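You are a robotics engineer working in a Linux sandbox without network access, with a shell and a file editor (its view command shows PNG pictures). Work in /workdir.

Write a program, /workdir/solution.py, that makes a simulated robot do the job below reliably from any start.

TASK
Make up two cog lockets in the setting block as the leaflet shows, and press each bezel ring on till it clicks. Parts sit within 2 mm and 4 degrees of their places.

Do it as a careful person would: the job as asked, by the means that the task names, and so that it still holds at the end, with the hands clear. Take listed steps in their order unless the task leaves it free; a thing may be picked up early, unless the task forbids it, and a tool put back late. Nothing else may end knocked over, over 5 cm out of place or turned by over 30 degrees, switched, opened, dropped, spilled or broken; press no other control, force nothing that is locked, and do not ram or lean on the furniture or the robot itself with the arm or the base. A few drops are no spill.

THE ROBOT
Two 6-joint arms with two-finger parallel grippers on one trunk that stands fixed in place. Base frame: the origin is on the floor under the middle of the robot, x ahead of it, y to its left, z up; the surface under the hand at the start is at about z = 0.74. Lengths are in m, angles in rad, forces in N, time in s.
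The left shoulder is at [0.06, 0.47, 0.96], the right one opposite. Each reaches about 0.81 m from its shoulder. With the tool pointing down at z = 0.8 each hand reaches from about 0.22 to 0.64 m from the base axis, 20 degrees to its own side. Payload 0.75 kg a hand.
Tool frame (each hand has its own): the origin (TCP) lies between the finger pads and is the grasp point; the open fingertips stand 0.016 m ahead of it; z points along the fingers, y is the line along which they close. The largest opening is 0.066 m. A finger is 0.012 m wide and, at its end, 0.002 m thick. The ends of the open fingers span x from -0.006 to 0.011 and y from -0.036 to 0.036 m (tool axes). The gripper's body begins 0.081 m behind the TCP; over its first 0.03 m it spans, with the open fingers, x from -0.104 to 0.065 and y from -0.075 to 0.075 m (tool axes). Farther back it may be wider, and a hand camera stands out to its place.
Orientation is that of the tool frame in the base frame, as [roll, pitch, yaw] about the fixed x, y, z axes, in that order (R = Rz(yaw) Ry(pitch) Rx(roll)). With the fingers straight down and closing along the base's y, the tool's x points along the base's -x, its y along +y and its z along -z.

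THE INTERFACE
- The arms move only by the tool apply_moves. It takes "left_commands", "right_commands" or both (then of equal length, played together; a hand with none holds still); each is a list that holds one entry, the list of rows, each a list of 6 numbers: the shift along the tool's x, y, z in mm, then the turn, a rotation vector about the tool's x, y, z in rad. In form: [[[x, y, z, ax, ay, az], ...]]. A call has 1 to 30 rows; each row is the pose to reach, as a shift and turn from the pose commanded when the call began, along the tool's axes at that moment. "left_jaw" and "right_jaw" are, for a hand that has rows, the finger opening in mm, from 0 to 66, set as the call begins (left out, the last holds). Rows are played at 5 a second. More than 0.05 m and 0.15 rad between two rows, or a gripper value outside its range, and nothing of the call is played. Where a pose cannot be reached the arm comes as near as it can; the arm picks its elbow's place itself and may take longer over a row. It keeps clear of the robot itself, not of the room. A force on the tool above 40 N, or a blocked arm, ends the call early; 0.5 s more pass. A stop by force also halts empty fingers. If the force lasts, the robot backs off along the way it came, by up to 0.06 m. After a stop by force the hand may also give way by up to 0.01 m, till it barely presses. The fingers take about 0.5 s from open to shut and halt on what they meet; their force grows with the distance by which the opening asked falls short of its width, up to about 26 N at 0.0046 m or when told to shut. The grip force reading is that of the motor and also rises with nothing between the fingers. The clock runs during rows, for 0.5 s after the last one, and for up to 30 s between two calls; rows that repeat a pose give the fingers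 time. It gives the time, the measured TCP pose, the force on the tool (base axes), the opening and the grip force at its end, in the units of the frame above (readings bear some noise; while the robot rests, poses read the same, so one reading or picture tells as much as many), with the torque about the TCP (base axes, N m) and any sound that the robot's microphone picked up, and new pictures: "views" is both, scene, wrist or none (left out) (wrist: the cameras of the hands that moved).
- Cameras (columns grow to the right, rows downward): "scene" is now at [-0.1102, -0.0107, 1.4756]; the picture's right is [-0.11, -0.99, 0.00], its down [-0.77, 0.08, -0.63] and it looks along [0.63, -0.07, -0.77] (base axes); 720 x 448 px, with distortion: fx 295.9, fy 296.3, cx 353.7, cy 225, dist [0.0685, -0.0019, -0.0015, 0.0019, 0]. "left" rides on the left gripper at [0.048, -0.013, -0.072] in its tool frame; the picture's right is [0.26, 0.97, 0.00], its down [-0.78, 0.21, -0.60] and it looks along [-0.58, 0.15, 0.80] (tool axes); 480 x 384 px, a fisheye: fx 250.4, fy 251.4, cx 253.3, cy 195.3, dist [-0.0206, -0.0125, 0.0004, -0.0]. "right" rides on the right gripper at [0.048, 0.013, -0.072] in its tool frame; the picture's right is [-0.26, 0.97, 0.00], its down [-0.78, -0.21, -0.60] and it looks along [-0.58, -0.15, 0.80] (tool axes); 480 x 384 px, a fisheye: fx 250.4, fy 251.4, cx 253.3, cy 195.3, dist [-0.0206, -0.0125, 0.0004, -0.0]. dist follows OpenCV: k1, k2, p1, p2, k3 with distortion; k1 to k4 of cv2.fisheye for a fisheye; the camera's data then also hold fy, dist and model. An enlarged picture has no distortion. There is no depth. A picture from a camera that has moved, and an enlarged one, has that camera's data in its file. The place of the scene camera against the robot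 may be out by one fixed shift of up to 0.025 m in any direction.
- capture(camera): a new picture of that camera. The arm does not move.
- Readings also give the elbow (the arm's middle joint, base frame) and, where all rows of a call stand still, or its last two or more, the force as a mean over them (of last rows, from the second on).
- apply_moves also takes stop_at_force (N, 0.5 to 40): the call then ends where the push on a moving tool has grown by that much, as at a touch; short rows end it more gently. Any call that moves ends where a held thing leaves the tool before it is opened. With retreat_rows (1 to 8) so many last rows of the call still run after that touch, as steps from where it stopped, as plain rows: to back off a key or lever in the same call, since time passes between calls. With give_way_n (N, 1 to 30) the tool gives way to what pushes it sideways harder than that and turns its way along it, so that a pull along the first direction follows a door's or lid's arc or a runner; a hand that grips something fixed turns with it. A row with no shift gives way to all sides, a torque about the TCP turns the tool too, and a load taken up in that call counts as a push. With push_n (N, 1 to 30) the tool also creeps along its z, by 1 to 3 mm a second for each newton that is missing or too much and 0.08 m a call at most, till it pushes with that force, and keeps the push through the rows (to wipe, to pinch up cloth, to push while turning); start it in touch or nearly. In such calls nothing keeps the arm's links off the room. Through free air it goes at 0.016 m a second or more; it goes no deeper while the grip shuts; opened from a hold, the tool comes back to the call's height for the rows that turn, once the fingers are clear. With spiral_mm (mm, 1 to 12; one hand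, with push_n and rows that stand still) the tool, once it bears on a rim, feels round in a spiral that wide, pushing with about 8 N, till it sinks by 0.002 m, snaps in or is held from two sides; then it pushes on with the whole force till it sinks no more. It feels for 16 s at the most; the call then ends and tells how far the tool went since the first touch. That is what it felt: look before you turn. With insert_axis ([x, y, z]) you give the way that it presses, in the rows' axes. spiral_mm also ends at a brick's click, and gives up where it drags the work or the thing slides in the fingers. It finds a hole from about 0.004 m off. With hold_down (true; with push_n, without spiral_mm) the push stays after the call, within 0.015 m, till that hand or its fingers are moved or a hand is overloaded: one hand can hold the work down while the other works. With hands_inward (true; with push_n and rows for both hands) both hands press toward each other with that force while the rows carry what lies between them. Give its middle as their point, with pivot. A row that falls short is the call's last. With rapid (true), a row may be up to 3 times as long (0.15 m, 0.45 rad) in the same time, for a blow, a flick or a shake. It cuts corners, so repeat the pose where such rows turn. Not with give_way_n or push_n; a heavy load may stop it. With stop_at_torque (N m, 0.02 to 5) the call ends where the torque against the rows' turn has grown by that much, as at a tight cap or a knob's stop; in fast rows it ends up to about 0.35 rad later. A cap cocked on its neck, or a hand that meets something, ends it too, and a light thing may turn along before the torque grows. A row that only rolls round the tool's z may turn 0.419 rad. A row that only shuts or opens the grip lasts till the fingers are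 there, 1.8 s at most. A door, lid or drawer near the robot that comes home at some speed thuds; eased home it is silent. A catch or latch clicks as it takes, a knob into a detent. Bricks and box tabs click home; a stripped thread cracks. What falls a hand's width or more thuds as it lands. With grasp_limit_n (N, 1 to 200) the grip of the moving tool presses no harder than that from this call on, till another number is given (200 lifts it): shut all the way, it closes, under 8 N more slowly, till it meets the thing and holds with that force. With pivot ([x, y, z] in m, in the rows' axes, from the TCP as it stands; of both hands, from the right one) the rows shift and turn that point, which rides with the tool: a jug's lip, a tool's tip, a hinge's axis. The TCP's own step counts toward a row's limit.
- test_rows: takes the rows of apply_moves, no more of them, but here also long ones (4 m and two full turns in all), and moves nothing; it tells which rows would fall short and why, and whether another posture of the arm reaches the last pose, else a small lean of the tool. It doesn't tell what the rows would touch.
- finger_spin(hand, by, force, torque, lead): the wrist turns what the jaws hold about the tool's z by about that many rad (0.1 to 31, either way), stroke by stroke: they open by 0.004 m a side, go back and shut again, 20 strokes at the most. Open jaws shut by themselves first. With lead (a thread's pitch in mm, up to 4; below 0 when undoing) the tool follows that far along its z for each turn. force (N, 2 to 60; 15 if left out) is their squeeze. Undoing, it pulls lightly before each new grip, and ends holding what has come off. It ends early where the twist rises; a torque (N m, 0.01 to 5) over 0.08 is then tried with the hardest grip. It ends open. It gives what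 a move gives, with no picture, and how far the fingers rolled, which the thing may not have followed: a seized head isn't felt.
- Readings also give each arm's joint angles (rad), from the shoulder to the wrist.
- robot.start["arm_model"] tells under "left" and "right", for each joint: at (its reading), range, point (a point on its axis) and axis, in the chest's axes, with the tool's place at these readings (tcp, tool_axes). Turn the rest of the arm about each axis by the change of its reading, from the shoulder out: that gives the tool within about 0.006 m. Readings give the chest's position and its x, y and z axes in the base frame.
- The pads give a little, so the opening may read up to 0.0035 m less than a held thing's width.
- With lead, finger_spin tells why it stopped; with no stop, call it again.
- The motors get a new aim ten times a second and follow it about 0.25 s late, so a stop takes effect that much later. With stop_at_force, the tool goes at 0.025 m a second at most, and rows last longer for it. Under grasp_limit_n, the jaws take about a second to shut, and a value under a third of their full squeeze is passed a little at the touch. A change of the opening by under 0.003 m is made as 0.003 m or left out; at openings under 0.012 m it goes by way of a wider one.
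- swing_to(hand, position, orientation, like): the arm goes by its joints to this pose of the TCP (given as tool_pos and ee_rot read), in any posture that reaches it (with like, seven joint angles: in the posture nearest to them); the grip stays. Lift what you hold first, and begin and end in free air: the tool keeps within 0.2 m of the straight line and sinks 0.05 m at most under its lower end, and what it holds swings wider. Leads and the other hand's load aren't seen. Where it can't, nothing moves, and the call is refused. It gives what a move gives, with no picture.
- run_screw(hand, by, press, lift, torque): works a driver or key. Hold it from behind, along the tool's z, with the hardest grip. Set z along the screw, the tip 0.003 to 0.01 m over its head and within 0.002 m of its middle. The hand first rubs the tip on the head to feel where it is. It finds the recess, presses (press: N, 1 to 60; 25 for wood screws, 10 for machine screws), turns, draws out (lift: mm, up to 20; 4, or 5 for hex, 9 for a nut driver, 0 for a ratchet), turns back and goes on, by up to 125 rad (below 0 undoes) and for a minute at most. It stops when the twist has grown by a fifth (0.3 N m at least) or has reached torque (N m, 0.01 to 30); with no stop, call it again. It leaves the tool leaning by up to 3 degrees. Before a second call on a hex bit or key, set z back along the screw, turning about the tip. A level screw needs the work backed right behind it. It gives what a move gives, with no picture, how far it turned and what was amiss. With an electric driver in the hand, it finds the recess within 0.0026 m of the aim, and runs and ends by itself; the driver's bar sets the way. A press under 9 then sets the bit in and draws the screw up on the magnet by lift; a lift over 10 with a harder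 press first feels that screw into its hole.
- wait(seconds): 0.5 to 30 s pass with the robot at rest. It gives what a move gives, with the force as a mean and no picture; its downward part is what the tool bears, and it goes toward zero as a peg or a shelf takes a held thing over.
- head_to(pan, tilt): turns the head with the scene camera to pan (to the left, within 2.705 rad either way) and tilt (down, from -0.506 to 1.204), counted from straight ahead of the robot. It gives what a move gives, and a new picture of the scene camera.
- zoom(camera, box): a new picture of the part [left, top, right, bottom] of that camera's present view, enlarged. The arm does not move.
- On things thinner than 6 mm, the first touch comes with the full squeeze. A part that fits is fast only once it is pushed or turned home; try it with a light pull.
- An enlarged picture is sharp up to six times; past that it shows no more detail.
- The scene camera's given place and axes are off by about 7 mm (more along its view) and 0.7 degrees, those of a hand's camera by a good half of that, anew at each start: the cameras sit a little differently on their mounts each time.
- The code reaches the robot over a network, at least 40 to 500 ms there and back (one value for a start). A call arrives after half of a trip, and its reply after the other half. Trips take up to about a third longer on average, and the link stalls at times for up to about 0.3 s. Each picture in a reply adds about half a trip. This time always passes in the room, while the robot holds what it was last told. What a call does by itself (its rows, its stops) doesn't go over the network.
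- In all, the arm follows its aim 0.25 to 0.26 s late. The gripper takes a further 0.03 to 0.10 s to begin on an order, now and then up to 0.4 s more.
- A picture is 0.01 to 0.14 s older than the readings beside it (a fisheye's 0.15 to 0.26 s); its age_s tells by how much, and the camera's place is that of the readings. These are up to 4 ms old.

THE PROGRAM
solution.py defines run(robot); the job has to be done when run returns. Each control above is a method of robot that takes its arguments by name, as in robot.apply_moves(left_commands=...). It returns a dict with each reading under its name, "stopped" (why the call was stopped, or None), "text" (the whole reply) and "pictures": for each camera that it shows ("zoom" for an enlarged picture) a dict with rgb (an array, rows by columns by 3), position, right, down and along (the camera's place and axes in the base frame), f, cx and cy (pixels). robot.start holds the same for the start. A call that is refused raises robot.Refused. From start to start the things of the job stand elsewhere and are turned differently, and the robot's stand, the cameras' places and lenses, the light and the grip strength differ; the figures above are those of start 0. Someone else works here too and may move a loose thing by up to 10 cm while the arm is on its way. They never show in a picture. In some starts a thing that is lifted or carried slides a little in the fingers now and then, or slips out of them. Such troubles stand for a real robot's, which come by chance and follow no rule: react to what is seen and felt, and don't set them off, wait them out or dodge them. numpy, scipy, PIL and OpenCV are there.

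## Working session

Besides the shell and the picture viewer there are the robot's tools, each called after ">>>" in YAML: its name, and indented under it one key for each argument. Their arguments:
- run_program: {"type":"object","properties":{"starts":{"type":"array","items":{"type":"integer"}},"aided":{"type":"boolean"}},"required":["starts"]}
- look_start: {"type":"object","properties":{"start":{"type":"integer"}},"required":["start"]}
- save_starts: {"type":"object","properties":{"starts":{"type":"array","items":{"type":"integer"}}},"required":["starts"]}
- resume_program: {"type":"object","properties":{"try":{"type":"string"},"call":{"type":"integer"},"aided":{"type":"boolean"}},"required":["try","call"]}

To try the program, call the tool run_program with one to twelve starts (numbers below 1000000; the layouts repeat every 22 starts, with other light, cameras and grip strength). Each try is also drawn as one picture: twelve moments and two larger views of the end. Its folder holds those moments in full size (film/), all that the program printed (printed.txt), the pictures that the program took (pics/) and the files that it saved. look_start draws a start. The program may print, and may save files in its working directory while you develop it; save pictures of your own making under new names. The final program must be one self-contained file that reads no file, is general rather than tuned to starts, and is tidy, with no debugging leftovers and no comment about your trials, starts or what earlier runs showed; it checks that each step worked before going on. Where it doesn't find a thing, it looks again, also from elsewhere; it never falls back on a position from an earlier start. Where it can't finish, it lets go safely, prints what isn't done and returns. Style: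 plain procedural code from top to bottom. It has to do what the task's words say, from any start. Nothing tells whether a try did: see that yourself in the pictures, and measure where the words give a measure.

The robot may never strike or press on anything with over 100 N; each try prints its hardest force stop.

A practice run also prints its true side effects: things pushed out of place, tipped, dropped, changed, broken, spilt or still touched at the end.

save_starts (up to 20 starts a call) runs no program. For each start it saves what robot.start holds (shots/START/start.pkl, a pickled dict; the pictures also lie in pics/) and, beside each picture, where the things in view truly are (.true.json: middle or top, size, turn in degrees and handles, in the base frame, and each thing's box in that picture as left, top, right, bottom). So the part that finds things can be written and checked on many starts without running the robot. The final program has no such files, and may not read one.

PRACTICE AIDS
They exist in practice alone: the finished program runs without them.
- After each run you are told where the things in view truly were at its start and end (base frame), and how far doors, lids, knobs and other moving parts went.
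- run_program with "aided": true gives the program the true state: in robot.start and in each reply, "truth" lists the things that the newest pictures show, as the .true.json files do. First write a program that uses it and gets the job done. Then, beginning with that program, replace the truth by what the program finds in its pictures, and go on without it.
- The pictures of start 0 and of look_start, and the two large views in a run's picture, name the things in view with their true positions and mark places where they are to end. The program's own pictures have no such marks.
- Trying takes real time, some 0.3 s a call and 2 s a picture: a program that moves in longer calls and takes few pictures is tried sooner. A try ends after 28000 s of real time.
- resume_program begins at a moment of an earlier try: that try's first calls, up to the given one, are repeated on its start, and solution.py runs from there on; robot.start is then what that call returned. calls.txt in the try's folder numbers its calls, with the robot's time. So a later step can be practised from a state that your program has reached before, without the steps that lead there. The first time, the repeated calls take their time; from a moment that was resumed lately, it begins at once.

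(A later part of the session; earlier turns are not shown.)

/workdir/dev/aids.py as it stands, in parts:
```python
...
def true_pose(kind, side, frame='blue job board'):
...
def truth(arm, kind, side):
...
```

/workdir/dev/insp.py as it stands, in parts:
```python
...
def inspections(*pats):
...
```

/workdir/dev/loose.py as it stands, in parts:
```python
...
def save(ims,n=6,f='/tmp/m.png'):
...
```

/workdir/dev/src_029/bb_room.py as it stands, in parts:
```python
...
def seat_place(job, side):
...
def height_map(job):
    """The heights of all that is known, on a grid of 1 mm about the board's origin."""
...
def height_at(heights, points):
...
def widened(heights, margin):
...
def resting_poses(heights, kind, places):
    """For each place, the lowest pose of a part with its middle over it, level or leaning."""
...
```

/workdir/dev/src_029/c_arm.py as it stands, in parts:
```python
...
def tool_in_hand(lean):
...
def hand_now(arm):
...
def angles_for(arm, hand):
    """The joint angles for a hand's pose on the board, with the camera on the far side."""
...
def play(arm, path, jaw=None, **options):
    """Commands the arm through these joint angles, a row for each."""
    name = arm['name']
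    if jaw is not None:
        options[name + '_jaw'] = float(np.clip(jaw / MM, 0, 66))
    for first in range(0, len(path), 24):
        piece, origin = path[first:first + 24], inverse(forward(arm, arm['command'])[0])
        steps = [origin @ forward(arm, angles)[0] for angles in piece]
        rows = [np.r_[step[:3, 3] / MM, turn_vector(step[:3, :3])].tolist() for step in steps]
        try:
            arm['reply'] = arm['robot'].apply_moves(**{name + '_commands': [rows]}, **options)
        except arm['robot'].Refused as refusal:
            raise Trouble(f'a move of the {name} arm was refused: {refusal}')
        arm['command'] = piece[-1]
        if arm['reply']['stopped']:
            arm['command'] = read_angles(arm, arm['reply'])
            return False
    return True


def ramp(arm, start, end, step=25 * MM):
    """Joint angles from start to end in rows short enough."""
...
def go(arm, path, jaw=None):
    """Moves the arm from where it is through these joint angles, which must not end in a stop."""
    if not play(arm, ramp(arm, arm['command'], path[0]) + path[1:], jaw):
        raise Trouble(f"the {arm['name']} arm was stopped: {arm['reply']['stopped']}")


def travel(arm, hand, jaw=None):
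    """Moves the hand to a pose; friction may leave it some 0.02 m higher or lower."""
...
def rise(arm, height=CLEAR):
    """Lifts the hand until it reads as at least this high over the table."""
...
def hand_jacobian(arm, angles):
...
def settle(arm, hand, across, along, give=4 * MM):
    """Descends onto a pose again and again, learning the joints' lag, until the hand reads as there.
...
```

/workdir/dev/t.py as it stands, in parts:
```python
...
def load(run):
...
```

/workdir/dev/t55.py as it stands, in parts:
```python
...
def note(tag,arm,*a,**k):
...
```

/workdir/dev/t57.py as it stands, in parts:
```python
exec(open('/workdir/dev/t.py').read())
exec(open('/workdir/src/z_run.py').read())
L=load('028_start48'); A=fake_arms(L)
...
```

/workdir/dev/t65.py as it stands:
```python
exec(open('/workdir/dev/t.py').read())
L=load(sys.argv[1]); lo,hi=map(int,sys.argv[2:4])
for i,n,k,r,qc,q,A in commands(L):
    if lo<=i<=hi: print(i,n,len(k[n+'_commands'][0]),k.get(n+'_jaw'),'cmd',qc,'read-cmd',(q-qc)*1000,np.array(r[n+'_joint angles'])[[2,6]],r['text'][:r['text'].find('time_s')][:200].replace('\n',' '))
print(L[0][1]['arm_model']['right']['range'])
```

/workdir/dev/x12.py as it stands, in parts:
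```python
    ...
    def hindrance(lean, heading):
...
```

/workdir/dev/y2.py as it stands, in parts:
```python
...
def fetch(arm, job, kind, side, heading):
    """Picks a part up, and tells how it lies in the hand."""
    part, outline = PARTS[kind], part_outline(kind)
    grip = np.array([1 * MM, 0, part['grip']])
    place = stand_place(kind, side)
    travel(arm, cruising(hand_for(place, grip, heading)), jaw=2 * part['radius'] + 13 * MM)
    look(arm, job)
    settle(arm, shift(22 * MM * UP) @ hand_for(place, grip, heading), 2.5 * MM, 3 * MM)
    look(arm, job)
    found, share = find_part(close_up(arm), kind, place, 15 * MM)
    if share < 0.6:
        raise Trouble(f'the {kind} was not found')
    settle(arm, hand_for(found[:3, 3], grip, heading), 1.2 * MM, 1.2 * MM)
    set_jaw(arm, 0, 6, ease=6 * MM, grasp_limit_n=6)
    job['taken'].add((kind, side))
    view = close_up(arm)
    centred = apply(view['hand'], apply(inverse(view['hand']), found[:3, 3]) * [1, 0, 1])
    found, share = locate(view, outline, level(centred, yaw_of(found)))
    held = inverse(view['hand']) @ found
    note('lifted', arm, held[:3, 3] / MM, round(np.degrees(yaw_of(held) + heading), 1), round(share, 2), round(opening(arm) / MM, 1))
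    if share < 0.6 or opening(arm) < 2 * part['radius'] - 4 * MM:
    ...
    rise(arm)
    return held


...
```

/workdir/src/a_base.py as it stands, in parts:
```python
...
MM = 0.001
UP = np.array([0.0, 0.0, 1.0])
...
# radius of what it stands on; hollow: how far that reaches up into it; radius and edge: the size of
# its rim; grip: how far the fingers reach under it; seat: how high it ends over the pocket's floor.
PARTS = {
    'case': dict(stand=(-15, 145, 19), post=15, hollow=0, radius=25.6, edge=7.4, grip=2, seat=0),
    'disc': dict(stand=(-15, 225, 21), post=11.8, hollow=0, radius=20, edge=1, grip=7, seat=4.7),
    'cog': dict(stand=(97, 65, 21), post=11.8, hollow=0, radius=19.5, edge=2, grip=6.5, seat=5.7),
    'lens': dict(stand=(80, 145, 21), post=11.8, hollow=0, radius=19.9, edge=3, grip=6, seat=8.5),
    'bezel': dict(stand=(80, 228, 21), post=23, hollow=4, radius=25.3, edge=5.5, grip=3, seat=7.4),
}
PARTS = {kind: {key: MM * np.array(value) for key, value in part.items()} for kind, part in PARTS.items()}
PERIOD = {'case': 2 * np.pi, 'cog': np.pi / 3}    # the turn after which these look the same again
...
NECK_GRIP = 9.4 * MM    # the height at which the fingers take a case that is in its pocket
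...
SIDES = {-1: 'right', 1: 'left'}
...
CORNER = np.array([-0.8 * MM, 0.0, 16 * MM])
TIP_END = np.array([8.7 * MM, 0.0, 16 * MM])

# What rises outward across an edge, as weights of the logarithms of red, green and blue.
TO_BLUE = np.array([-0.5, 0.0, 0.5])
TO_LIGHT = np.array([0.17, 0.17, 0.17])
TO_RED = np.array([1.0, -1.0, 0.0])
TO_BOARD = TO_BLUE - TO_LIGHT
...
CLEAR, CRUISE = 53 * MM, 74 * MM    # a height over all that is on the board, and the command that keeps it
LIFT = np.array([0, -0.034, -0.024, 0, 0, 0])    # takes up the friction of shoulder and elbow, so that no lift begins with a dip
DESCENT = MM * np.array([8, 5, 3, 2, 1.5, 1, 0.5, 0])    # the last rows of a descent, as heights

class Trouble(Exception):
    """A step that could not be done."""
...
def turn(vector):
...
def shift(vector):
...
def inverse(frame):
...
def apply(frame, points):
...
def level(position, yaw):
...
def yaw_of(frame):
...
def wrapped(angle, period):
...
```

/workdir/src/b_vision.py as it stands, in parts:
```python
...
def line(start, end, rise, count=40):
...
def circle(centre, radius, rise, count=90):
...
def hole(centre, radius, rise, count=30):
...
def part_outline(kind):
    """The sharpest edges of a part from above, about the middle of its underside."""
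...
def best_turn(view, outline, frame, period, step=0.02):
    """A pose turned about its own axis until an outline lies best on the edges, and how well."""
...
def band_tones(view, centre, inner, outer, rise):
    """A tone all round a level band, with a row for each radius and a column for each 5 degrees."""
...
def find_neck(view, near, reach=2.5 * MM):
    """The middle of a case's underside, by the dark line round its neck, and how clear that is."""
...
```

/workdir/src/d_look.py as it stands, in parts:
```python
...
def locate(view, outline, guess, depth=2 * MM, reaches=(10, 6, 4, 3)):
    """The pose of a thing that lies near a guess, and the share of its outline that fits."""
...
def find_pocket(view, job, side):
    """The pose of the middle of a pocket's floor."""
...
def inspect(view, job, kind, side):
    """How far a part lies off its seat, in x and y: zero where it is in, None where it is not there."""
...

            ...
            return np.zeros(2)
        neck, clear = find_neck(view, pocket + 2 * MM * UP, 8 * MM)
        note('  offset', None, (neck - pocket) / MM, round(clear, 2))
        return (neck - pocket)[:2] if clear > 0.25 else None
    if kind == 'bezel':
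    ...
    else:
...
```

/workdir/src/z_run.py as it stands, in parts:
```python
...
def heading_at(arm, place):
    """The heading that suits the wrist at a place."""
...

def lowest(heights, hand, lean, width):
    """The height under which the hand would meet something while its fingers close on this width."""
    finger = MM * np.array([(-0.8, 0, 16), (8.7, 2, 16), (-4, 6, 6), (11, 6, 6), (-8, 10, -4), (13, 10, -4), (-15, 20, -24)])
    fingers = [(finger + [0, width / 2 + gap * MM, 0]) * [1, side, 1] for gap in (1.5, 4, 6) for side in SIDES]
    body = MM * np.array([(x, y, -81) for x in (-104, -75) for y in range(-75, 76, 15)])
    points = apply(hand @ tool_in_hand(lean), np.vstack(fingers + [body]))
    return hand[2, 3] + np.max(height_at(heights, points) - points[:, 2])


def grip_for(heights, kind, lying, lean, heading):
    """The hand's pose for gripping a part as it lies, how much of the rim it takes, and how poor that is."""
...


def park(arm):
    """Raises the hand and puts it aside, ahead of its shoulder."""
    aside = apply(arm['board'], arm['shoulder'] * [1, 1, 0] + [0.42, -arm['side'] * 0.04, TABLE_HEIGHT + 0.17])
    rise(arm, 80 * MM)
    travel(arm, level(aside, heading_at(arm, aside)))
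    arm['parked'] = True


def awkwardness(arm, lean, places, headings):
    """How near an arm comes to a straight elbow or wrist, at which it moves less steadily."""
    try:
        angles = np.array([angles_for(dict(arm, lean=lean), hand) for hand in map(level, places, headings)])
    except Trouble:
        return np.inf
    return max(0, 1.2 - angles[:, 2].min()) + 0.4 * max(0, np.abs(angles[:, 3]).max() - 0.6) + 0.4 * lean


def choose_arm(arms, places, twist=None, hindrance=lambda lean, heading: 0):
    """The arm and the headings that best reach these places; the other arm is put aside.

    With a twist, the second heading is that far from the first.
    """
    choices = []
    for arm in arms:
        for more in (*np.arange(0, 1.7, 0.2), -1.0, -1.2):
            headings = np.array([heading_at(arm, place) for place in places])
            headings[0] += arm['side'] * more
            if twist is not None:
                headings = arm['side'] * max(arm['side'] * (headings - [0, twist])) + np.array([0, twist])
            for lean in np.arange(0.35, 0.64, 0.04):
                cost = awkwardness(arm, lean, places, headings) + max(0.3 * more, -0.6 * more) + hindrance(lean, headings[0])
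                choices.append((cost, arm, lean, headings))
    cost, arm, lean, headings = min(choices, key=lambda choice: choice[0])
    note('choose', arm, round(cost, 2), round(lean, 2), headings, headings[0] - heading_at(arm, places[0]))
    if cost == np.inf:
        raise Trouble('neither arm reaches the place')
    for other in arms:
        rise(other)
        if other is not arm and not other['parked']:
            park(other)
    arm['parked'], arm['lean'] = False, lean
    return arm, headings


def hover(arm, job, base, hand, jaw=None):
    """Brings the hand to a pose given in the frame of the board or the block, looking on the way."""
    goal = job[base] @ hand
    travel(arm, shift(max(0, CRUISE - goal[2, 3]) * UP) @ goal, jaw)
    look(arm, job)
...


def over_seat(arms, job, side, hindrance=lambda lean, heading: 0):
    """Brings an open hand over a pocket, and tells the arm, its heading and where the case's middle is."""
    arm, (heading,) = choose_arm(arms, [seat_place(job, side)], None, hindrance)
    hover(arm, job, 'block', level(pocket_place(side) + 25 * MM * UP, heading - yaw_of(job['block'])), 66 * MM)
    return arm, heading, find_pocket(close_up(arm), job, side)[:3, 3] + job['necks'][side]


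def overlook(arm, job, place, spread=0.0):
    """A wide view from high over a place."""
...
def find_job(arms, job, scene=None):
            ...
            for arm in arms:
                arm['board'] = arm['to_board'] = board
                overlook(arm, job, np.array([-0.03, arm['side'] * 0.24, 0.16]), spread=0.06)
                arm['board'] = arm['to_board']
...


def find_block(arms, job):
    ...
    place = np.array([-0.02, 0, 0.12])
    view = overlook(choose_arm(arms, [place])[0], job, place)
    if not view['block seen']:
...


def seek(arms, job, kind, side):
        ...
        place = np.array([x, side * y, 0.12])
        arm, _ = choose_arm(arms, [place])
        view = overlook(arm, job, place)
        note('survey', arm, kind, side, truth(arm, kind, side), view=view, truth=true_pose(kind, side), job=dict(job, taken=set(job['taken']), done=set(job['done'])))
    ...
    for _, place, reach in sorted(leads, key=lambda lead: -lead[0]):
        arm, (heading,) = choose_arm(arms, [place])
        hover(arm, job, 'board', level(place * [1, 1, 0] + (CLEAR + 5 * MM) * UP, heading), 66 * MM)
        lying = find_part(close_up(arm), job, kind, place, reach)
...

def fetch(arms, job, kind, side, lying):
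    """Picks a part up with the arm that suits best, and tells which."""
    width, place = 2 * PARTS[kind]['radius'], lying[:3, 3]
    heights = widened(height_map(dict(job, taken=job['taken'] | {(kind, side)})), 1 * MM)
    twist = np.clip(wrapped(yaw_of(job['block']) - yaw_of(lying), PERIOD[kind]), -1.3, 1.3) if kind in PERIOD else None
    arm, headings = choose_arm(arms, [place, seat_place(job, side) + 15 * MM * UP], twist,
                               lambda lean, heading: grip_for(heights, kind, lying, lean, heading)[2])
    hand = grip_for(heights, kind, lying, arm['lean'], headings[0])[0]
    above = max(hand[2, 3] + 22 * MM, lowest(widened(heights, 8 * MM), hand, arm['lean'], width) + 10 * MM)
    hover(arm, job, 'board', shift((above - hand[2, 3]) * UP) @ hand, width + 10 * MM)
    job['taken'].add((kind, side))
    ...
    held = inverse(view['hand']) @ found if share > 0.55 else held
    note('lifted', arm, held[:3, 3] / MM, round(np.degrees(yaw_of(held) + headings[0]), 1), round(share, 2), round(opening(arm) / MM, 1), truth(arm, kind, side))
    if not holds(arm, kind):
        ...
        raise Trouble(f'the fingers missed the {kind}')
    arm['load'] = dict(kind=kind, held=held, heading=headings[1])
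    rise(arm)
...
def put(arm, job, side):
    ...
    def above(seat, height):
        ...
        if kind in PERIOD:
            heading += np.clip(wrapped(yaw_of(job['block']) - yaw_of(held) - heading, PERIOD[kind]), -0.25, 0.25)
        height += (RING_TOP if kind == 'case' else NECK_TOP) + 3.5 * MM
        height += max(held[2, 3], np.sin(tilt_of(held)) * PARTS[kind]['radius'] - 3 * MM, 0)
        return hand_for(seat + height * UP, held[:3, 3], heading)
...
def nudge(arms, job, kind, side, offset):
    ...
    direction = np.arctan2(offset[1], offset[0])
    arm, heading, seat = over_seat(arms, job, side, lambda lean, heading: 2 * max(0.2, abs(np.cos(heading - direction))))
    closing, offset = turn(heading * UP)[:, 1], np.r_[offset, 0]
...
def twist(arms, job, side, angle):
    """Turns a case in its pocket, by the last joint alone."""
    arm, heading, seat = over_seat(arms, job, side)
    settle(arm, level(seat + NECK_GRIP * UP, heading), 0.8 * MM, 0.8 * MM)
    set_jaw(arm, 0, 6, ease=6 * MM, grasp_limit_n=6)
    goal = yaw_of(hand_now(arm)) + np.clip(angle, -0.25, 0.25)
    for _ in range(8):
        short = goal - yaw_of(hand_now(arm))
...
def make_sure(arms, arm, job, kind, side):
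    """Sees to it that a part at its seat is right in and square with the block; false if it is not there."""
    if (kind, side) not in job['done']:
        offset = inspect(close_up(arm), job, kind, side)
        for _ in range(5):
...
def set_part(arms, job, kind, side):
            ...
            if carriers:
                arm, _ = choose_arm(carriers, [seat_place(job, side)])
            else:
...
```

```bash
cd /workdir; awk '$1>=424 && $1<=436' runs/031_start77/notes.txt | cut -c1-150; python3 - <<'E'
import pickle,numpy as np
L=pickle.load(open('/workdir/runs/031_start77/log.pkl','rb'))
for i in range(424,436):
    e=L[i]
    if e[0]=='call' and e[1]=='apply_moves':
        n='left' if 'left_commands' in e[2] else 'right'; r=e[3]
        print(i,n,len(e[2][n+'_commands'][0]),r[n+'_contact_force'],r[n+'_moment'],r[n+'_tool_pos'],r[n+'_ee_rot'],r[n+'_grip_width'],[k for k in r if 'reach' in k], r[n+'_joint angles'])
E
python3 dev/t65.py 031_start77 400 436 | cut -c1-200
```

```text
424 find_part  case 0.97 1.0 [  7.43 110.04   8.86] 0
425 choose r 10.91 0.39 [0.66 0.48] 0.0
432 look r [0.94 0.82] [-1.01 -3.81  1.36] [-0.18  0.21  0.04] block [-0.3  -7.48] -2.0
434 TROUBLE  the right arm was stopped: stopped in row 4 (right hand): the force on the tool passed its
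426 left 3 [-0.3, 0.7, -5.0] [-0.09, -0.03, -0.04] [0.4869, 0.0546, 0.832] [-3.139, -0.375, -0.555] 0.0659 [] [0.803, 0.756, 0.0, 1.223, -0.129, 0.799, -2.822]
427 left 2 [0.0, -0.7, -4.7] [-0.09, -0.05, 0.05] [0.4869, 0.0552, 0.8381] [-3.138, -0.375, -0.555] 0.0659 [] [0.803, 0.747, 0.0, 1.22, -0.129, 0.815, -2.822]
428 left 17 [8.5, -1.2, -0.4] [0.01, 0.09, 0.04] [0.4688, 0.4269, 0.9166] [3.128, -0.345, 0.126] 0.0659 [] [0.141, 0.086, 0.0, 2.007, -0.117, 0.716, -2.801]
429 right 24 [-12.7, -11.1, -0.6] [0.0, -0.1, -0.09] [0.5601, -0.0758, 0.8748] [3.088, -0.448, 0.459] 0.0628 [] [0.719, 0.833, 0.0, 0.951, -0.202, 0.944, -2.786]
430 right 10 [-11.1, -15.8, 1.1] [0.08, -0.1, -0.06] [0.4775, 0.0624, 0.8268] [3.086, -0.417, 0.712] 0.0628 [] [0.949, 1.18, 0.0, 0.422, -0.164, 1.147, -2.855]
433 right 11 [-4.2, -6.9, -1.7] [0.01, -0.1, -0.03] [0.4867, 0.0748, 0.8532] [3.105, -0.503, 0.705] 0.0628 [] [0.949, 1.178, 0.0, 0.363, -0.171, 1.122, -2.852]
435 right 1 [9.4, 12.8, -2.0] [-0.07, 0.08, 0.07] [0.49, 0.0798, 0.8834] [3.119, -0.552, 0.7] 0.0657 [] [0.951, 1.148, 0.0, 0.34, -0.169, 1.126, -2.854]
402 left 10 None cmd [ 0.65  0.43  1.7  -0.23  0.59 -2.72] read-cmd [  3.53  17.96  -9.    21.92   4.02 -21.15] [ 0.   -2.73] 
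408 left 10 66.0 cmd [ 0.79  0.75  1.27 -0.12  0.79 -2.84] read-cmd [-2.81 -9.06 11.25 -0.14 -0.13  5.81] [ 0.   -2.83] 
411 left 10 None cmd [ 0.8   0.79  1.25 -0.13  0.77 -2.82] read-cmd [-1.82 -9.52 -6.1   4.01  5.82 -5.41] [ 0.   -2.82] 
426 left 3 None cmd [ 0.8   0.74  1.22 -0.13  0.8  -2.82] read-cmd [-1.42 20.9   9.06 -0.32 -0.51  1.73] [ 0.   -2.82] 
427 left 2 None cmd [ 0.8   0.73  1.21 -0.13  0.82 -2.82] read-cmd [-2.03 19.67 12.34 -1.61 -2.3   2.24] [ 0.   -2.82] 
428 left 17 None cmd [ 0.14  0.07  2.01 -0.15  0.72 -2.78] read-cmd [  0.01  10.66  -2.92  28.71  -1.44 -19.88] [ 0.  -2.8] 
429 right 24 61.2 cmd [ 0.72  0.83  0.95 -0.21  0.93 -2.79] read-cmd [-1.87 -2.35  0.51  7.12  9.98 -0.51] [ 0.   -2.79] 
430 right 10 61.2 cmd [ 0.95  1.17  0.46 -0.17  1.12 -2.85] read-cmd [ -2.11  13.04 -30.78   3.22  24.68  -0.03] [ 0.   -2.85] 
433 right 11 None cmd [ 0.95  1.25  0.4  -0.17  1.09 -2.85] read-cmd [ -2.26 -71.02 -29.6    0.75  24.54  -1.66] [ 0.   -2.85] 
435 right 1 66.0 cmd [ 0.95  1.19  0.4  -0.17  1.09 -2.85] read-cmd [ -2.12 -49.92 -54.43   2.19  34.32  -5.72] [ 0.   -2.85] 
436 right 24 None cmd [ 0.35  0.38  1.7  -0.28  0.69 -2.68] read-cmd [-15.68 -70.58  -4.22 104.88  -0.8  -71.68] [ 0.   -2.75] Traceback (most recent call last):
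  File "/workdir/dev/t65.py", line 3, in <module>
    for i,n,k,r,qc,q,A in commands(L):
                          ~~~~~~~~^^^
  File "<string>", line 38, in commands
  File "/workdir/src/c_arm.py", line 34, in joint_angles
    raise Trouble(f"the {arm['name']} arm cannot reach its goal")
Trouble: the right arm cannot reach its goal
```

```bash
cd /workdir; cat > dev/t67.py <<'E'
exec(open('/workdir/dev/t.py').read())
for run in sorted(sum((glob.glob(f'/workdir/runs/{a}*') for a in sys.argv[1:]),[])):
    L=pickle.load(open(run+'/log.pkl','rb')); Q=[]; out=[]
    for i,e in enumerate(L):
        if e[0]=='call' and e[1]=='apply_moves':
            n='left' if 'left_commands' in e[2] else 'right'; r=e[3]
            if i>20: Q.append(np.array(r[n+'_joint angles'])[JOINTS])
            out+=[(i,r[k][-70:]) for k in r if 'reach' in k]
    Q=np.array(Q); print(run[-11:],'min',Q.min(0),'max',Q.max(0),len(out),out[:2],flush=True)
E
python3 dev/t67.py 029 030 031
```

```text
029_start50 min [ 0.12  0.    0.89 -0.79  0.22 -2.9 ] max [ 0.95  1.08  2.26 -0.06  0.84 -2.16] 0 []
029_start51 min [ 0.11  0.    0.9  -0.74  0.18 -2.91] max [ 0.96  1.05  2.2  -0.04  0.86 -2.19] 0 []
029_start52 min [ 0.14 -0.04  0.4  -0.72  0.23 -2.83] max [ 0.94  1.21  2.29 -0.11  0.9  -2.21] 0 []
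029_start53 min [ 0.14 -0.03  0.82 -0.77  0.28 -2.89] max [ 0.98  1.08  2.23 -0.07  0.84 -2.2 ] 0 []
029_start54 min [ 0.13  0.01  0.89 -0.98  0.12 -2.89] max [ 0.95  1.06  2.23 -0.04  0.85 -1.9 ] 0 []
029_start55 min [ 0.15 -0.01  0.89 -0.68  0.21 -2.81] max [ 0.93  1.08  2.22 -0.13  0.72 -2.25] 0 []
029_start66 min [ 0.11 -0.    0.88 -0.65  0.14 -2.85] max [ 0.96  1.06  2.29 -0.09  0.84 -2.27] 0 []
029_start67 min [ 0.16  0.    0.89 -0.94  0.24 -2.84] max [ 1.03  1.05  2.12 -0.15  0.84 -1.99] 0 []
029_start68 min [ 0.13 -0.    0.91 -0.72  0.21 -2.85] max [ 0.99  1.05  2.23 -0.09  0.8  -2.21] 0 []
029_start69 min [ 0.11 -0.02  0.85 -0.77  0.21 -2.91] max [0.99 1.06 2.26 0.62 0.99 1.68] 0 []
029_start70 min [ 0.12 -0.02  0.87 -0.73  0.25 -2.88] max [ 0.95  1.06  2.25 -0.05  0.84 -2.19] 0 []
029_start71 min [ 0.15 -0.02  0.83 -0.65  0.23 -2.84] max [ 1.    1.09  2.23 -0.13  0.82 -2.28] 0 []
030_start72 min [ 0.12 -0.01  0.85 -0.62  0.28 -2.9 ] max [ 0.97  1.09  2.23 -0.04  0.93 -1.9 ] 0 []
030_start73 min [ 0.1  -0.02  0.85 -0.69  0.2  -2.94] max [0.95 1.06 2.22 0.61 1.4  1.72] 0 []
031_start74 min [ 0.12 -0.16  0.71 -0.56  0.27 -3.06] max [0.98 1.12 2.3  0.36 1.28 2.09] 3 [(223, 't 6 at its end (1 is at the shoulder); short by 0.003 m and 0.087 rad)'), (236, 't 6 at its end (1 is at the shoulder); short by 0.008 m and 0.017 rad)')]
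031_start75 min [ 0.12 -0.02  0.72 -0.79  0.27 -2.92] max [0.97 1.15 2.24 0.43 1.21 2.  ] 0 []
031_start76 min [ 0.07  0.01  0.54 -0.85  0.12 -2.98] max [0.96 1.19 2.21 0.48 1.8  2.  ] 0 []
031_start77 min [ 0.12  0.01  0.34 -0.7   0.27 -2.9 ] max [ 0.99  1.21  2.27 -0.03  1.16 -2.06] 0 []
```

```bash
cd /workdir; mkdir -p dev/src_031 && cp src/*.py dev/src_031/; python3 - <<'E'
def sub(p, pairs):
    s=open(p).read()
    for a,b in pairs:
        assert s.count(a)==1,(p,a,s.count(a))
        s=s.replace(a,b)
    open(p,'w').write(s)
sub('src/a_base.py',[
('''how high it ends over the pocket's floor.
''','''how high it ends over the pocket's floor;
# touch: where to press on it to slide it, along the way and up.
'''),
("grip=2, seat=0)","grip=2, seat=0, touch=(0, 0, 4.7))"),
("grip=7, seat=4.7)","grip=7, seat=4.7, touch=(-13, 0, 1))"),
("grip=6.5, seat=5.7)","grip=6.5, seat=5.7, touch=(0, 0, 2))"),
("grip=6, seat=8.5)","grip=6, seat=8.5, touch=(0, 0, 7))"),
("grip=3, seat=7.4)","grip=3, seat=7.4, touch=(22, 0, 5.5))"),
('''TIP_END = np.array([8.7 * MM, 0.0, 16 * MM])
''','''TIP_END = np.array([8.7 * MM, 0.0, 16 * MM])
# Points all over a finger, with y counted from its inner face, and on the gripper's body.
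FINGER = MM * np.array([(x, y, 16 - up) for up in range(0, 60, 2) for y in np.linspace(0, 2.5 + 0.4 * up, 3)
                        for x in np.linspace(-0.8 - 0.39 * up, 8.7 + 0.22 * up, 4)])
BODY = MM * np.array([(x, y, -81) for x in (-104, -75) for y in range(-75, 76, 15)])
'''),
])
sub('src/c_arm.py',[
("if arm['reply']['stopped']:\n            arm['command']","if arm['reply']['stopped'] or 'out of reach' in arm['reply']['text']:\n            arm['command']"),
("was stopped: {arm['reply']['stopped']}\")","was stopped: {arm['reply']['stopped'] or 'out of reach'}\")"),
])
s=open('src/z_run.py').read()
a,b=s.index('def lowest('),s.index('def grip_for(')
s=s[:a]+'''def lowest(heights, hand, lean, width):
    """The height under which the hand would meet something while its fingers close on this width."""
    fingers = [(FINGER + [0, width / 2 + gap * MM, 0]) * [1, side, 1] for gap in (1.5, 5) for side in SIDES]
    points = apply(hand @ tool_in_hand(lean), np.vstack(fingers + [BODY]))
    return hand[2, 3] + np.max(height_at(heights, points) - points[:, 2])


'''+s[b:]
a,b=s.index('def awkwardness('),s.index('def hover(')
s=s[:a]+'''def awkwardness(arm, lean, places, headings):
    """How near an arm comes to a straight elbow or wrist, at which it moves less steadily."""
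    try:
        angles = np.array([angles_for(dict(arm, lean=lean), hand) for hand in map(level, places, headings)])
    except Trouble:
        return np.inf
    elbow, wrist = angles[:, 2].min(), np.abs(angles[:, 3]).max()
    return max(0, 1.2 - elbow) + 15 * max(0, 0.7 - elbow) + 0.4 * max(0, wrist - 0.6)


def plan(arms, places, twist=None, period=2 * np.pi, hindrance=lambda lean, heading: 0, limit=np.inf):
    """The arm, lean and headings that best reach these places, or None if all are poorer than limit.

    With a twist, the second heading is that far from the first, give or take a period, where the wrist allows.
    """
    best = None
    for arm in arms:
        for more in (*np.arange(0, 1.7, 0.2), -0.8, -1.0, -1.2):
            headings = np.array([heading_at(arm, place) for place in places])
            headings[0] += arm['side'] * more
            turning = max(0.3 * more, -0.6 * more)
            if twist is not None:
                middle = min(period / 2 - 0.05, 0.8)
                wanted = middle + wrapped(arm['side'] * (headings[0] + twist - headings[1]) - middle, period)
                headings[1] += arm['side'] * np.clip(wanted, -0.05, 1.6)
                turning += 0.1 * abs(wanted) + min(1, 2 * abs(wanted - np.clip(wanted, -0.05, 1.6)))
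            for lean in np.arange(0.15, 0.64, 0.04):
                cost = turning + 0.4 * lean + 3 * max(0, 0.35 - lean) + hindrance(lean, headings[0])
                if cost < limit:
                    cost += awkwardness(arm, lean, places, headings)
                if cost < limit:
                    limit, best = cost, (arm, lean, headings)
    note('plan', best and best[0], round(limit, 2))
    return best


def plan_grip(arms, job, kind, side, lying, heights, limit):
    """The plan for taking a part as it lies to its seat."""
    twist = yaw_of(job['block']) - yaw_of(lying) if kind in PERIOD else None
    return plan(arms, [lying[:3, 3], seat_place(job, side) + 15 * MM * UP], twist, PERIOD.get(kind),
                lambda lean, heading: grip_for(heights, kind, lying, lean, heading)[2], limit)


def engage(arms, choice):
    """Makes a plan's arm ready and puts the other aside; tells the arm and its first heading."""
    if choice is None:
        raise Trouble('neither arm reaches the place')
    arm, lean, headings = choice
    note('choose', arm, round(lean, 2), headings)
    for other in arms:
        rise(other)
        if other is not arm and not other['parked']:
            park(other)
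    arm['parked'], arm['lean'] = False, lean
    return arm, headings[0]


'''+s[b:]
open('src/z_run.py','w').write(s)
sub('src/z_run.py',[
('''def over_seat(arms, job, side, hindrance=lambda lean, heading: 0):''','''def over_seat(arms, job, side, **wishes):'''),
('''    arm, (heading,) = choose_arm(arms, [seat_place(job, side)], None, hindrance)
''','''    arm, heading = engage(arms, plan(arms, [seat_place(job, side)] * 2, **wishes))
'''),
('''    rise(arm, 80 * MM)
    arm['parked'], arm['lean'] = False, 0.45
    travel(arm, level(place''','''    rise(arm, 80 * MM)
    arm['parked'], arm['lean'] = False, max(0.45, arm['lean'])
    travel(arm, level(place'''),
('''                arm['board'] = arm['to_board'] = board
''','''                arm.update(board=board, to_board=board, lean=0.45)
'''),
("overlook(choose_arm(arms, [place])[0], job, place)","overlook(engage(arms, plan(arms, [place]))[0], job, place)"),
('''        arm, _ = choose_arm(arms, [place])
''','''        arm, _ = engage(arms, plan(arms, [place]))
'''),
('''        arm, (heading,) = choose_arm(arms, [place])
''','''        choice = plan(arms, [place], limit=3)
        if choice is None:
            continue
        arm, heading = engage(arms, choice)
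'''),
('''def fetch(arms, job, kind, side, lying):
    """Picks a part up with the arm that suits best, and tells which."""
    width, place = 2 * PARTS[kind]['radius'], lying[:3, 3]
    heights = widened(height_map(dict(job, taken=job['taken'] | {(kind, side)})), 1 * MM)
    twist = np.clip(wrapped(yaw_of(job['block']) - yaw_of(lying), PERIOD[kind]), -1.3, 1.3) if kind in PERIOD else None
    arm, headings = choose_arm(arms, [place, seat_place(job, side) + 15 * MM * UP], twist,
                               lambda lean, heading: grip_for(heights, kind, lying, lean, heading)[2])
    hand = grip_for(heights, kind, lying, arm['lean'], headings[0])[0]
''','''def better_place(arms, job, kind, side, lying):
    """The nearest pose in which a part is easy to grip and to which it can slide in a straight line."""
    heights, start = height_map(job), lying[:3, 3]
    roomy, ways = widened(heights, 4 * MM), circle(0, 1, UP, 24)[:, :3]
    for far in np.arange(3, 160, 3) * MM:
        poses = resting_poses(heights, kind, start + far * ways) @ level(0, yaw_of(lying))
        free = poses[:, 2, 3] < start[2] + 1.5 * MM
        for goal in poses[free]:
            if far > 12 * MM and plan_grip(arms, job, kind, side, goal, roomy, POOR_GRIP - 0.3):
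                return goal
        ways = ways[free]
    raise Trouble(f'the {kind} lies where it cannot be gripped')


def slide(arms, job, kind, lying, goal):
    """Draws a part along under the shut fingertips."""
    heights, way = widened(height_map(job), 2 * MM), (goal - lying)[:3, 3]
    touch = turn(np.arctan2(way[1], way[0]) * UP) @ PARTS[kind]['touch']
    first, last = (apply(frame @ level(0, -yaw_of(frame)), touch) for frame in (lying, goal))

    def in_the_way(lean, heading):
        return sum(max(0, lowest(heights, level(place, heading), lean, 0) - place[2]) for place in (first, last)) / MM

    arm, heading = engage(arms, plan(arms, [first, last], 0, hindrance=in_the_way))
    hover(arm, job, 'board', level(first * [1, 1, 0] + CLEAR * UP, heading), 0)
    for height in (15 * MM, 0):
        settle(arm, level(first + height * UP, heading), 1.2 * MM, 1.2 * MM)
    step = -(4 * MM + max(0, first[2] - last[2])) * UP
    for _ in range(30):
        end = arm['command'] + np.linalg.solve(hand_jacobian(arm, arm['command']), np.r_[step, 0, 0, 0])
        go(arm, ramp(arm, arm['command'], end, 3 * MM))
        short = (last - hand_now(arm)[:3, 3]) * [1, 1, 0]
        note('  slide', arm, short / MM, round(hand_now(arm)[2, 3] / MM, 1), arm['reply'][arm['name'] + '_contact_force'])
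        if short @ way < 2 * MM * np.linalg.norm(way):
            break
        step = short * min(0.6, 15 * MM / np.linalg.norm(short))
    rise(arm)


def fetch(arms, job, kind, side, lying):
    """Picks a part up with the arm that suits best, and tells which."""
    heights = widened(height_map(dict(job, taken=job['taken'] | {(kind, side)})), 1 * MM)
    if not plan_grip(arms, job, kind, side, lying, heights, POOR_GRIP):
        goal = better_place(arms, job, kind, side, lying)
        slide(arms, job, kind, lying, goal)
        note('SLID', None, lying[:3, 3] / MM, goal[:3, 3] / MM, true_pose(kind, side) is not None and true_pose(kind, side)[:3, 3] / MM, truth(None, kind, side))
        lying = goal
    width, place = 2 * PARTS[kind]['radius'], lying[:3, 3]
    choice = plan_grip(arms, job, kind, side, lying, heights, POOR_GRIP)
    arm, heading = engage(arms, choice)
    hand = grip_for(heights, kind, lying, arm['lean'], heading)[0]
'''),
('''arm['lean'], headings[0])
    note('grip', arm, hand[:3, 3] / MM, round(bite / MM, 1), truth(arm, kind, side))
''','''arm['lean'], heading)
    note('grip', arm, hand[:3, 3] / MM, round(bite / MM, 1), truth(arm, kind, side))
    if bite < 0:
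        raise Trouble(f'there is no room for the fingers by the {kind}')
'''),
("yaw_of(held) + headings[0]), 1)","yaw_of(held) + heading), 1)"),
("held=held, heading=headings[1])","held=held, heading=choice[2][1])"),
('''PERIOD[kind]), -0.25, 0.25)
''','''PERIOD[kind]), -0.25, 0.25)
            heading += arm['side'] * max(0, arm['side'] * (heading_at(arm, seat) - heading) - 0.1)
'''),
("over_seat(arms, job, side, lambda lean, heading: 2 * max(","over_seat(arms, job, side, hindrance=lambda lean, heading: 2 * max("),
('''    arm, heading, seat = over_seat(arms, job, side)
    settle(arm, level(seat + NECK_GRIP''','''    angle = np.clip(angle, -0.25, 0.25)
    arm, heading, seat = over_seat(arms, job, side, twist=angle)
    settle(arm, level(seat + NECK_GRIP'''),
("+ np.clip(angle, -0.25, 0.25)\n","+ angle\n"),
('''    if (kind, side) not in job['done']:
        offset = inspect(''','''    if kind != 'bezel' or (kind, side) not in job['done']:
        job['done'].discard((kind, side))
        offset = inspect('''),
("arm, _ = choose_arm(carriers, [seat_place(job, side)])","arm, = carriers"),
])
sub('src/a_base.py',[("DESCENT = MM","POOR_GRIP = 2.6    # the cost of a plan above which a grip is not tried\nDESCENT = MM")])
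sub('src/d_look.py',[
("pocket + 2 * MM * UP, 8 * MM)","pocket + 2 * MM * UP, 30 * MM)"),
("return (neck - pocket)[:2] if clear > 0.25 else None","offset = (neck - pocket)[:2]\n        return offset if clear > 0.25 and np.hypot(*offset) < 7 * MM else None"),
])
E
cat > dev/t68.py <<'E'
exec(open('/workdir/dev/insp.py').read())
for o in inspections('02[5-9]','03'):
    if o['kind']!='case' or abs(o['tr'][1][2]-0.3)<0.5: continue
    out=[find_neck(o['view'],o['pocket']+2*MM*UP,r*MM) for r in (8,30)]
    print(o['tag'],o['tr'][1:],'%.2f'%find_neck(o['view'],o['pocket'])[1],*[((n-o['pocket'])[:2]/MM,round(float(c),2)) for n,c in out])
E
python3 dev/t68.py
```

```text
030_72:226 ([3.6, 2.0, 2.3], 0, 5) 0.29 (array([3.4, 2.2]), 0.57) (array([3.4, 2.2]), 0.57)
030_73:100 ([2.6, 0.9, 2.3], 1, 5) 0.38 (array([3., 1.]), 0.4) (array([3., 1.]), 0.4)
031_74:87 ([-1.4, -17.1, 3.3], 1, 0) 0.41 (array([ 1.8, -0.2]), 0.52) (array([ 1.8, -0.2]), 0.52)
031_74:130 ([-22.8, -29.8, 2.3], -106, 7) 0.52 (array([1.5, 1.5]), 0.75) (array([1.5, 1.5]), 0.75)
031_74:319 ([1.7, 2.1, 2.3], -15, 4) 0.59 (array([2. , 1.7]), 0.82) (array([2. , 1.7]), 0.82)
031_74:704 ([-1.4, 25.1, 3.3], -1, 0) 0.60 (array([0.2, 1.4]), 0.61) (array([0.2, 1.4]), 0.61)
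031_75:93 ([-1.4, -18.0, 3.3], 0, 0) 0.51 (array([ 2.3, -0.5]), 0.51) (array([ -2.6, -18.1]), 0.52)
031_75:118 ([-10.6, -23.9, 3.3], -68, 0) 0.60 (array([2.1, 1.5]), 0.67) (array([2.1, 1.5]), 0.67)
031_75:220 ([-16.4, -38.3, 1.3], -57, 14) 0.76 (array([ 2.4, -0.5]), 0.78) (array([ 2.4, -0.5]), 0.78)
031_76:87 ([4.6, -71.1, -16.7], 1, 13) 0.99 (array([ 1.8, -0.1]), 1.0) (array([ 1.8, -0.1]), 1.0)
031_76:194 ([15.6, -70.4, -21.7], 5, 0) 0.99 (array([1.4, 0.1]), 1.0) (array([1.4, 0.1]), 1.0)
031_76:318 ([0.5, -4.9, 2.3], 0, 6) 0.38 (array([ 1.3, -5.8]), 0.58) (array([ 1.3, -5.8]), 0.58)
031_76:451 ([4.7, 123.5, -16.7], -4, 14) 0.99 (array([1.9, 0.2]), 1.0) (array([1.9, 0.2]), 1.0)
031_77:87 ([-3.4, -31.0, 3.3], 0, 11) 0.53 (array([ 2.1, -0.8]), 0.67) (array([ 2.1, -0.8]), 0.67)
031_77:276 ([4.6, 64.9, -10.7], 1, 30) 0.72 (array([ 0.5, -1.1]), 1.0) (array([ 0.5, -1.1]), 1.0)
031_77:386 ([2.5, 73.5, -21.7], 11, 0) 0.71 (array([ 1. , -0.8]), 1.0) (array([ 1. , -0.8]), 1.0)
031_77:467 ([2.5, 73.5, -21.7], 11, 0) 0.61 (array([ 1.1, -0.8]), 1.0) (array([ 1.1, -0.8]), 1.0)
031_77:555 ([2.5, 73.5, -21.7], 11, 0) 0.64 (array([ 0.8, -0.8]), 1.0) (array([ 0.8, -0.8]), 1.0)
031_77:648 ([2.5, 73.5, -21.7], 11, 0) 0.71 (array([ 0.8, -1. ]), 1.0) (array([ 0.8, -1. ]), 1.0)
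031_77:731 ([2.5, 73.5, -21.7], 11, 0) 0.60 (array([ 0.9, -0.7]), 1.0) (array([ 0.9, -0.7]), 1.0)
031_77:820 ([2.5, 73.5, -21.7], 11, 0) 0.77 (array([ 0.8, -0.9]), 1.0) (array([ 0.8, -0.9]), 1.0)
```

```bash
cd /workdir; cat > dev/t68.py <<'E'
exec(open('/workdir/dev/insp.py').read())
loop=circle(BAIL,5.3*MM,-TO_LIGHT,40); loop=loop[loop[:,0]>31.5*MM]; H=hole(BAIL,2.7*MM,-TO_LIGHT)
S=[]
for o in inspections('02[5-9]','03'):
    if o['kind']!='case': continue
    v=o['view']; n0,c0=find_neck(v,o['pocket']); n,c=find_neck(v,o['pocket']+2*MM*UP,8*MM)
    sc=[[best_turn(v,X,level(m,0),2*np.pi)[1] for X in (H,loop,np.vstack([H,loop]))] for m in (n0,n)]
    white=np.median(band_tones(v,o['pocket']+RING_TOP*UP,28,30,TO_LIGHT)); B=band_tones(v,o['pocket']+7*MM*UP,2,17,TO_LIGHT)-white
    seated=abs(o['tr'][1][2]-0.3)<0.5
    row=np.r_[c0,np.linalg.norm(n0-o['pocket'])/MM,sc[0],sc[1],np.percentile(B,[50,15])]
    if seated: S.append(row)
    else: print(o['tag'],o['tr'][1:],row)
S=np.array(S); print(len(S)); print(np.sort(S,0)[:5]); print(np.sort(S,0)[-3:])
E
python3 dev/t68.py
```

```text
030_72:226 ([3.6, 2.0, 2.3], 0, 5) [ 0.29  1.79  0.24  0.29  0.11  0.62  0.54  0.59 -0.06 -0.45]
030_73:100 ([2.6, 0.9, 2.3], 1, 5) [ 0.38  1.49  0.18  0.1   0.09  0.78  0.73  0.77 -0.34 -0.49]
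031_74:87 ([-1.4, -17.1, 3.3], 1, 0) [ 0.41  1.84  0.51  0.54  0.38  0.46  0.59  0.36 -0.4  -0.82]
031_74:130 ([-22.8, -29.8, 2.3], -106, 7) [ 0.52  2.2   0.35  0.2   0.22  0.3   0.21  0.19 -0.97 -1.05]
031_74:319 ([1.7, 2.1, 2.3], -15, 4) [ 0.59  2.27  0.71  0.63  0.68  0.77  0.77  0.77 -0.4  -0.61]
031_74:704 ([-1.4, 25.1, 3.3], -1, 0) [ 0.6   0.67  0.29  0.35  0.18  0.27  0.37  0.17 -0.51 -1.02]
031_75:93 ([-1.4, -18.0, 3.3], 0, 0) [ 0.51  2.02  0.49  0.53  0.39  0.51  0.59  0.38 -0.44 -0.86]
031_75:118 ([-10.6, -23.9, 3.3], -68, 0) [ 0.6   2.48  0.2   0.07  0.15  0.22  0.17  0.16 -0.97 -1.07]
031_75:220 ([-16.4, -38.3, 1.3], -57, 14) [ 0.76  2.06  0.33  0.17  0.21  0.3   0.18  0.19 -0.91 -1.  ]
031_76:87 ([4.6, -71.1, -16.7], 1, 13) [ 0.99  1.5   0.11  0.06  0.07  0.16  0.04  0.1  -0.95 -1.01]
031_76:194 ([15.6, -70.4, -21.7], 5, 0) [ 0.99  1.1   0.1   0.04  0.06  0.13  0.12  0.08 -0.96 -1.  ]
031_76:318 ([0.5, -4.9, 2.3], 0, 6) [ 0.38  1.63  0.23  0.46  0.28  0.79  0.76  0.78 -0.22 -0.26]
031_76:451 ([4.7, 123.5, -16.7], -4, 14) [ 0.99  1.61  0.1   0.06  0.09  0.16  0.05  0.1  -0.95 -0.99]
031_77:87 ([-3.4, -31.0, 3.3], 0, 11) [ 0.53  1.71  0.29  0.31  0.2   0.3   0.34  0.21 -0.87 -1.01]
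031_77:276 ([4.6, 64.9, -10.7], 1, 30) [ 0.72  0.98  0.1   0.18  0.05  0.18  0.22  0.1  -0.95 -0.99]
031_77:386 ([2.5, 73.5, -21.7], 11, 0) [ 0.71  1.13  0.12  0.1   0.07  0.17  0.11  0.1  -0.92 -0.99]
031_77:467 ([2.5, 73.5, -21.7], 11, 0) [ 0.61  1.49  0.14  0.11  0.1   0.16  0.1   0.1  -0.88 -0.96]
031_77:555 ([2.5, 73.5, -21.7], 11, 0) [ 0.64  0.86  0.06  0.11  0.05  0.14  0.11  0.1  -0.9  -0.97]
031_77:648 ([2.5, 73.5, -21.7], 11, 0) [ 0.71  1.14  0.12  0.08  0.07  0.17  0.11  0.1  -0.93 -0.99]
031_77:731 ([2.5, 73.5, -21.7], 11, 0) [ 0.6   1.13  0.09  0.14  0.06  0.13  0.12  0.08 -0.88 -0.96]
031_77:820 ([2.5, 73.5, -21.7], 11, 0) [ 0.77  0.99  0.09  0.08  0.07  0.16  0.08  0.1  -0.94 -0.98]
40
[[ 0.47  0.1   0.37  0.58  0.45  0.21  0.34  0.25 -0.48 -0.6 ]
 [ 0.48  0.22  0.48  0.62  0.53  0.41  0.35  0.44 -0.48 -0.59]
 [ 0.51  0.22  0.52  0.63  0.56  0.48  0.36  0.46 -0.43 -0.55]
 [ 0.55  0.22  0.53  0.68  0.59  0.5   0.41  0.48 -0.42 -0.52]
 [ 0.57  0.28  0.56  0.68  0.6   0.51  0.44  0.49 -0.4  -0.51]]
[[ 0.81  1.    0.74  0.81  0.76  0.68  0.76  0.7  -0.1  -0.13]
 [ 0.82  1.04  0.75  0.81  0.77  0.69  0.78  0.71 -0.1  -0.12]
 [ 0.85  1.17  0.76  0.82  0.78  0.7   0.78  0.73 -0.05 -0.09]]
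```

```bash
cd /workdir; cat > dev/t69.py <<'E'
exec(open('/workdir/dev/insp.py').read())
loop=circle(BAIL,5.3*MM,-TO_LIGHT,40); loop=loop[loop[:,0]>31.5*MM]; H=hole(BAIL,2.7*MM,-TO_LIGHT)
R=[]
for run in sorted(glob.glob('/workdir/runs/029*')+glob.glob('/workdir/runs/030*')):
    L=pickle.load(open(run+'/log.pkl','rb')); 
    for i,e in enumerate(L):
        if e[0]!='note': continue
        if e[1]=='close_up': v=e[4]['view']; loc=[]
        if e[1]=='inspect': job=e[4]['job']; job=dict(job,necks={s:(e[4]['seat']-e[4]['pocket']) for s in SIDES}); kind=e[3][0]
        if e[1]=='turns':
            side=e[3][0]; seat=find_pocket(v,job,side)@shift(job['necks'][side]); centre=seat
            if kind=='bezel':
                found, share = locate(v, part_outline('bezel'), seat @ shift(8 * MM * UP), depth=4 * MM)
                centre = level(found[:3, 3] * [1, 1, 0] + seat[:3, 3] * UP, yaw_of(seat)) if share > 0.6 else seat
            row=[]
            for X in (H,loop,np.vstack([H,loop])):
                b,s=best_turn(v,X,centre,2*np.pi,0.004); row+=[np.degrees(yaw_of(inverse(seat)@b))-e[3][3][2],s]
            R.append(row+[kind=='bezel'])
R=np.array(R); np.save('/tmp/bail.npy',R)
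for m in (0,1):
    Q=R[R[:,-1]==m]; print(len(Q),'mean',Q.mean(0),'\n std',Q.std(0),'\n min',Q.min(0),'\n max',Q.max(0))
E
python3 dev/t69.py
```

```text
112 mean [-0.02  0.68  0.01  0.75 -0.02  0.71  0.  ] 
 std [0.38 0.06 0.39 0.05 0.38 0.06 0.  ] 
 min [-1.01  0.49 -1.01  0.48 -1.01  0.48  0.  ] 
 max [0.83 0.77 0.83 0.83 0.83 0.78 0.  ]
28 mean [0.05 0.69 0.07 0.76 0.03 0.71 1.  ] 
 std [0.36 0.06 0.42 0.06 0.37 0.06 0.  ] 
 min [-0.63  0.42 -0.55  0.46 -0.63  0.44  1.  ] 
 max [0.99 0.74 1.45 0.82 0.99 0.76 1.  ]
```

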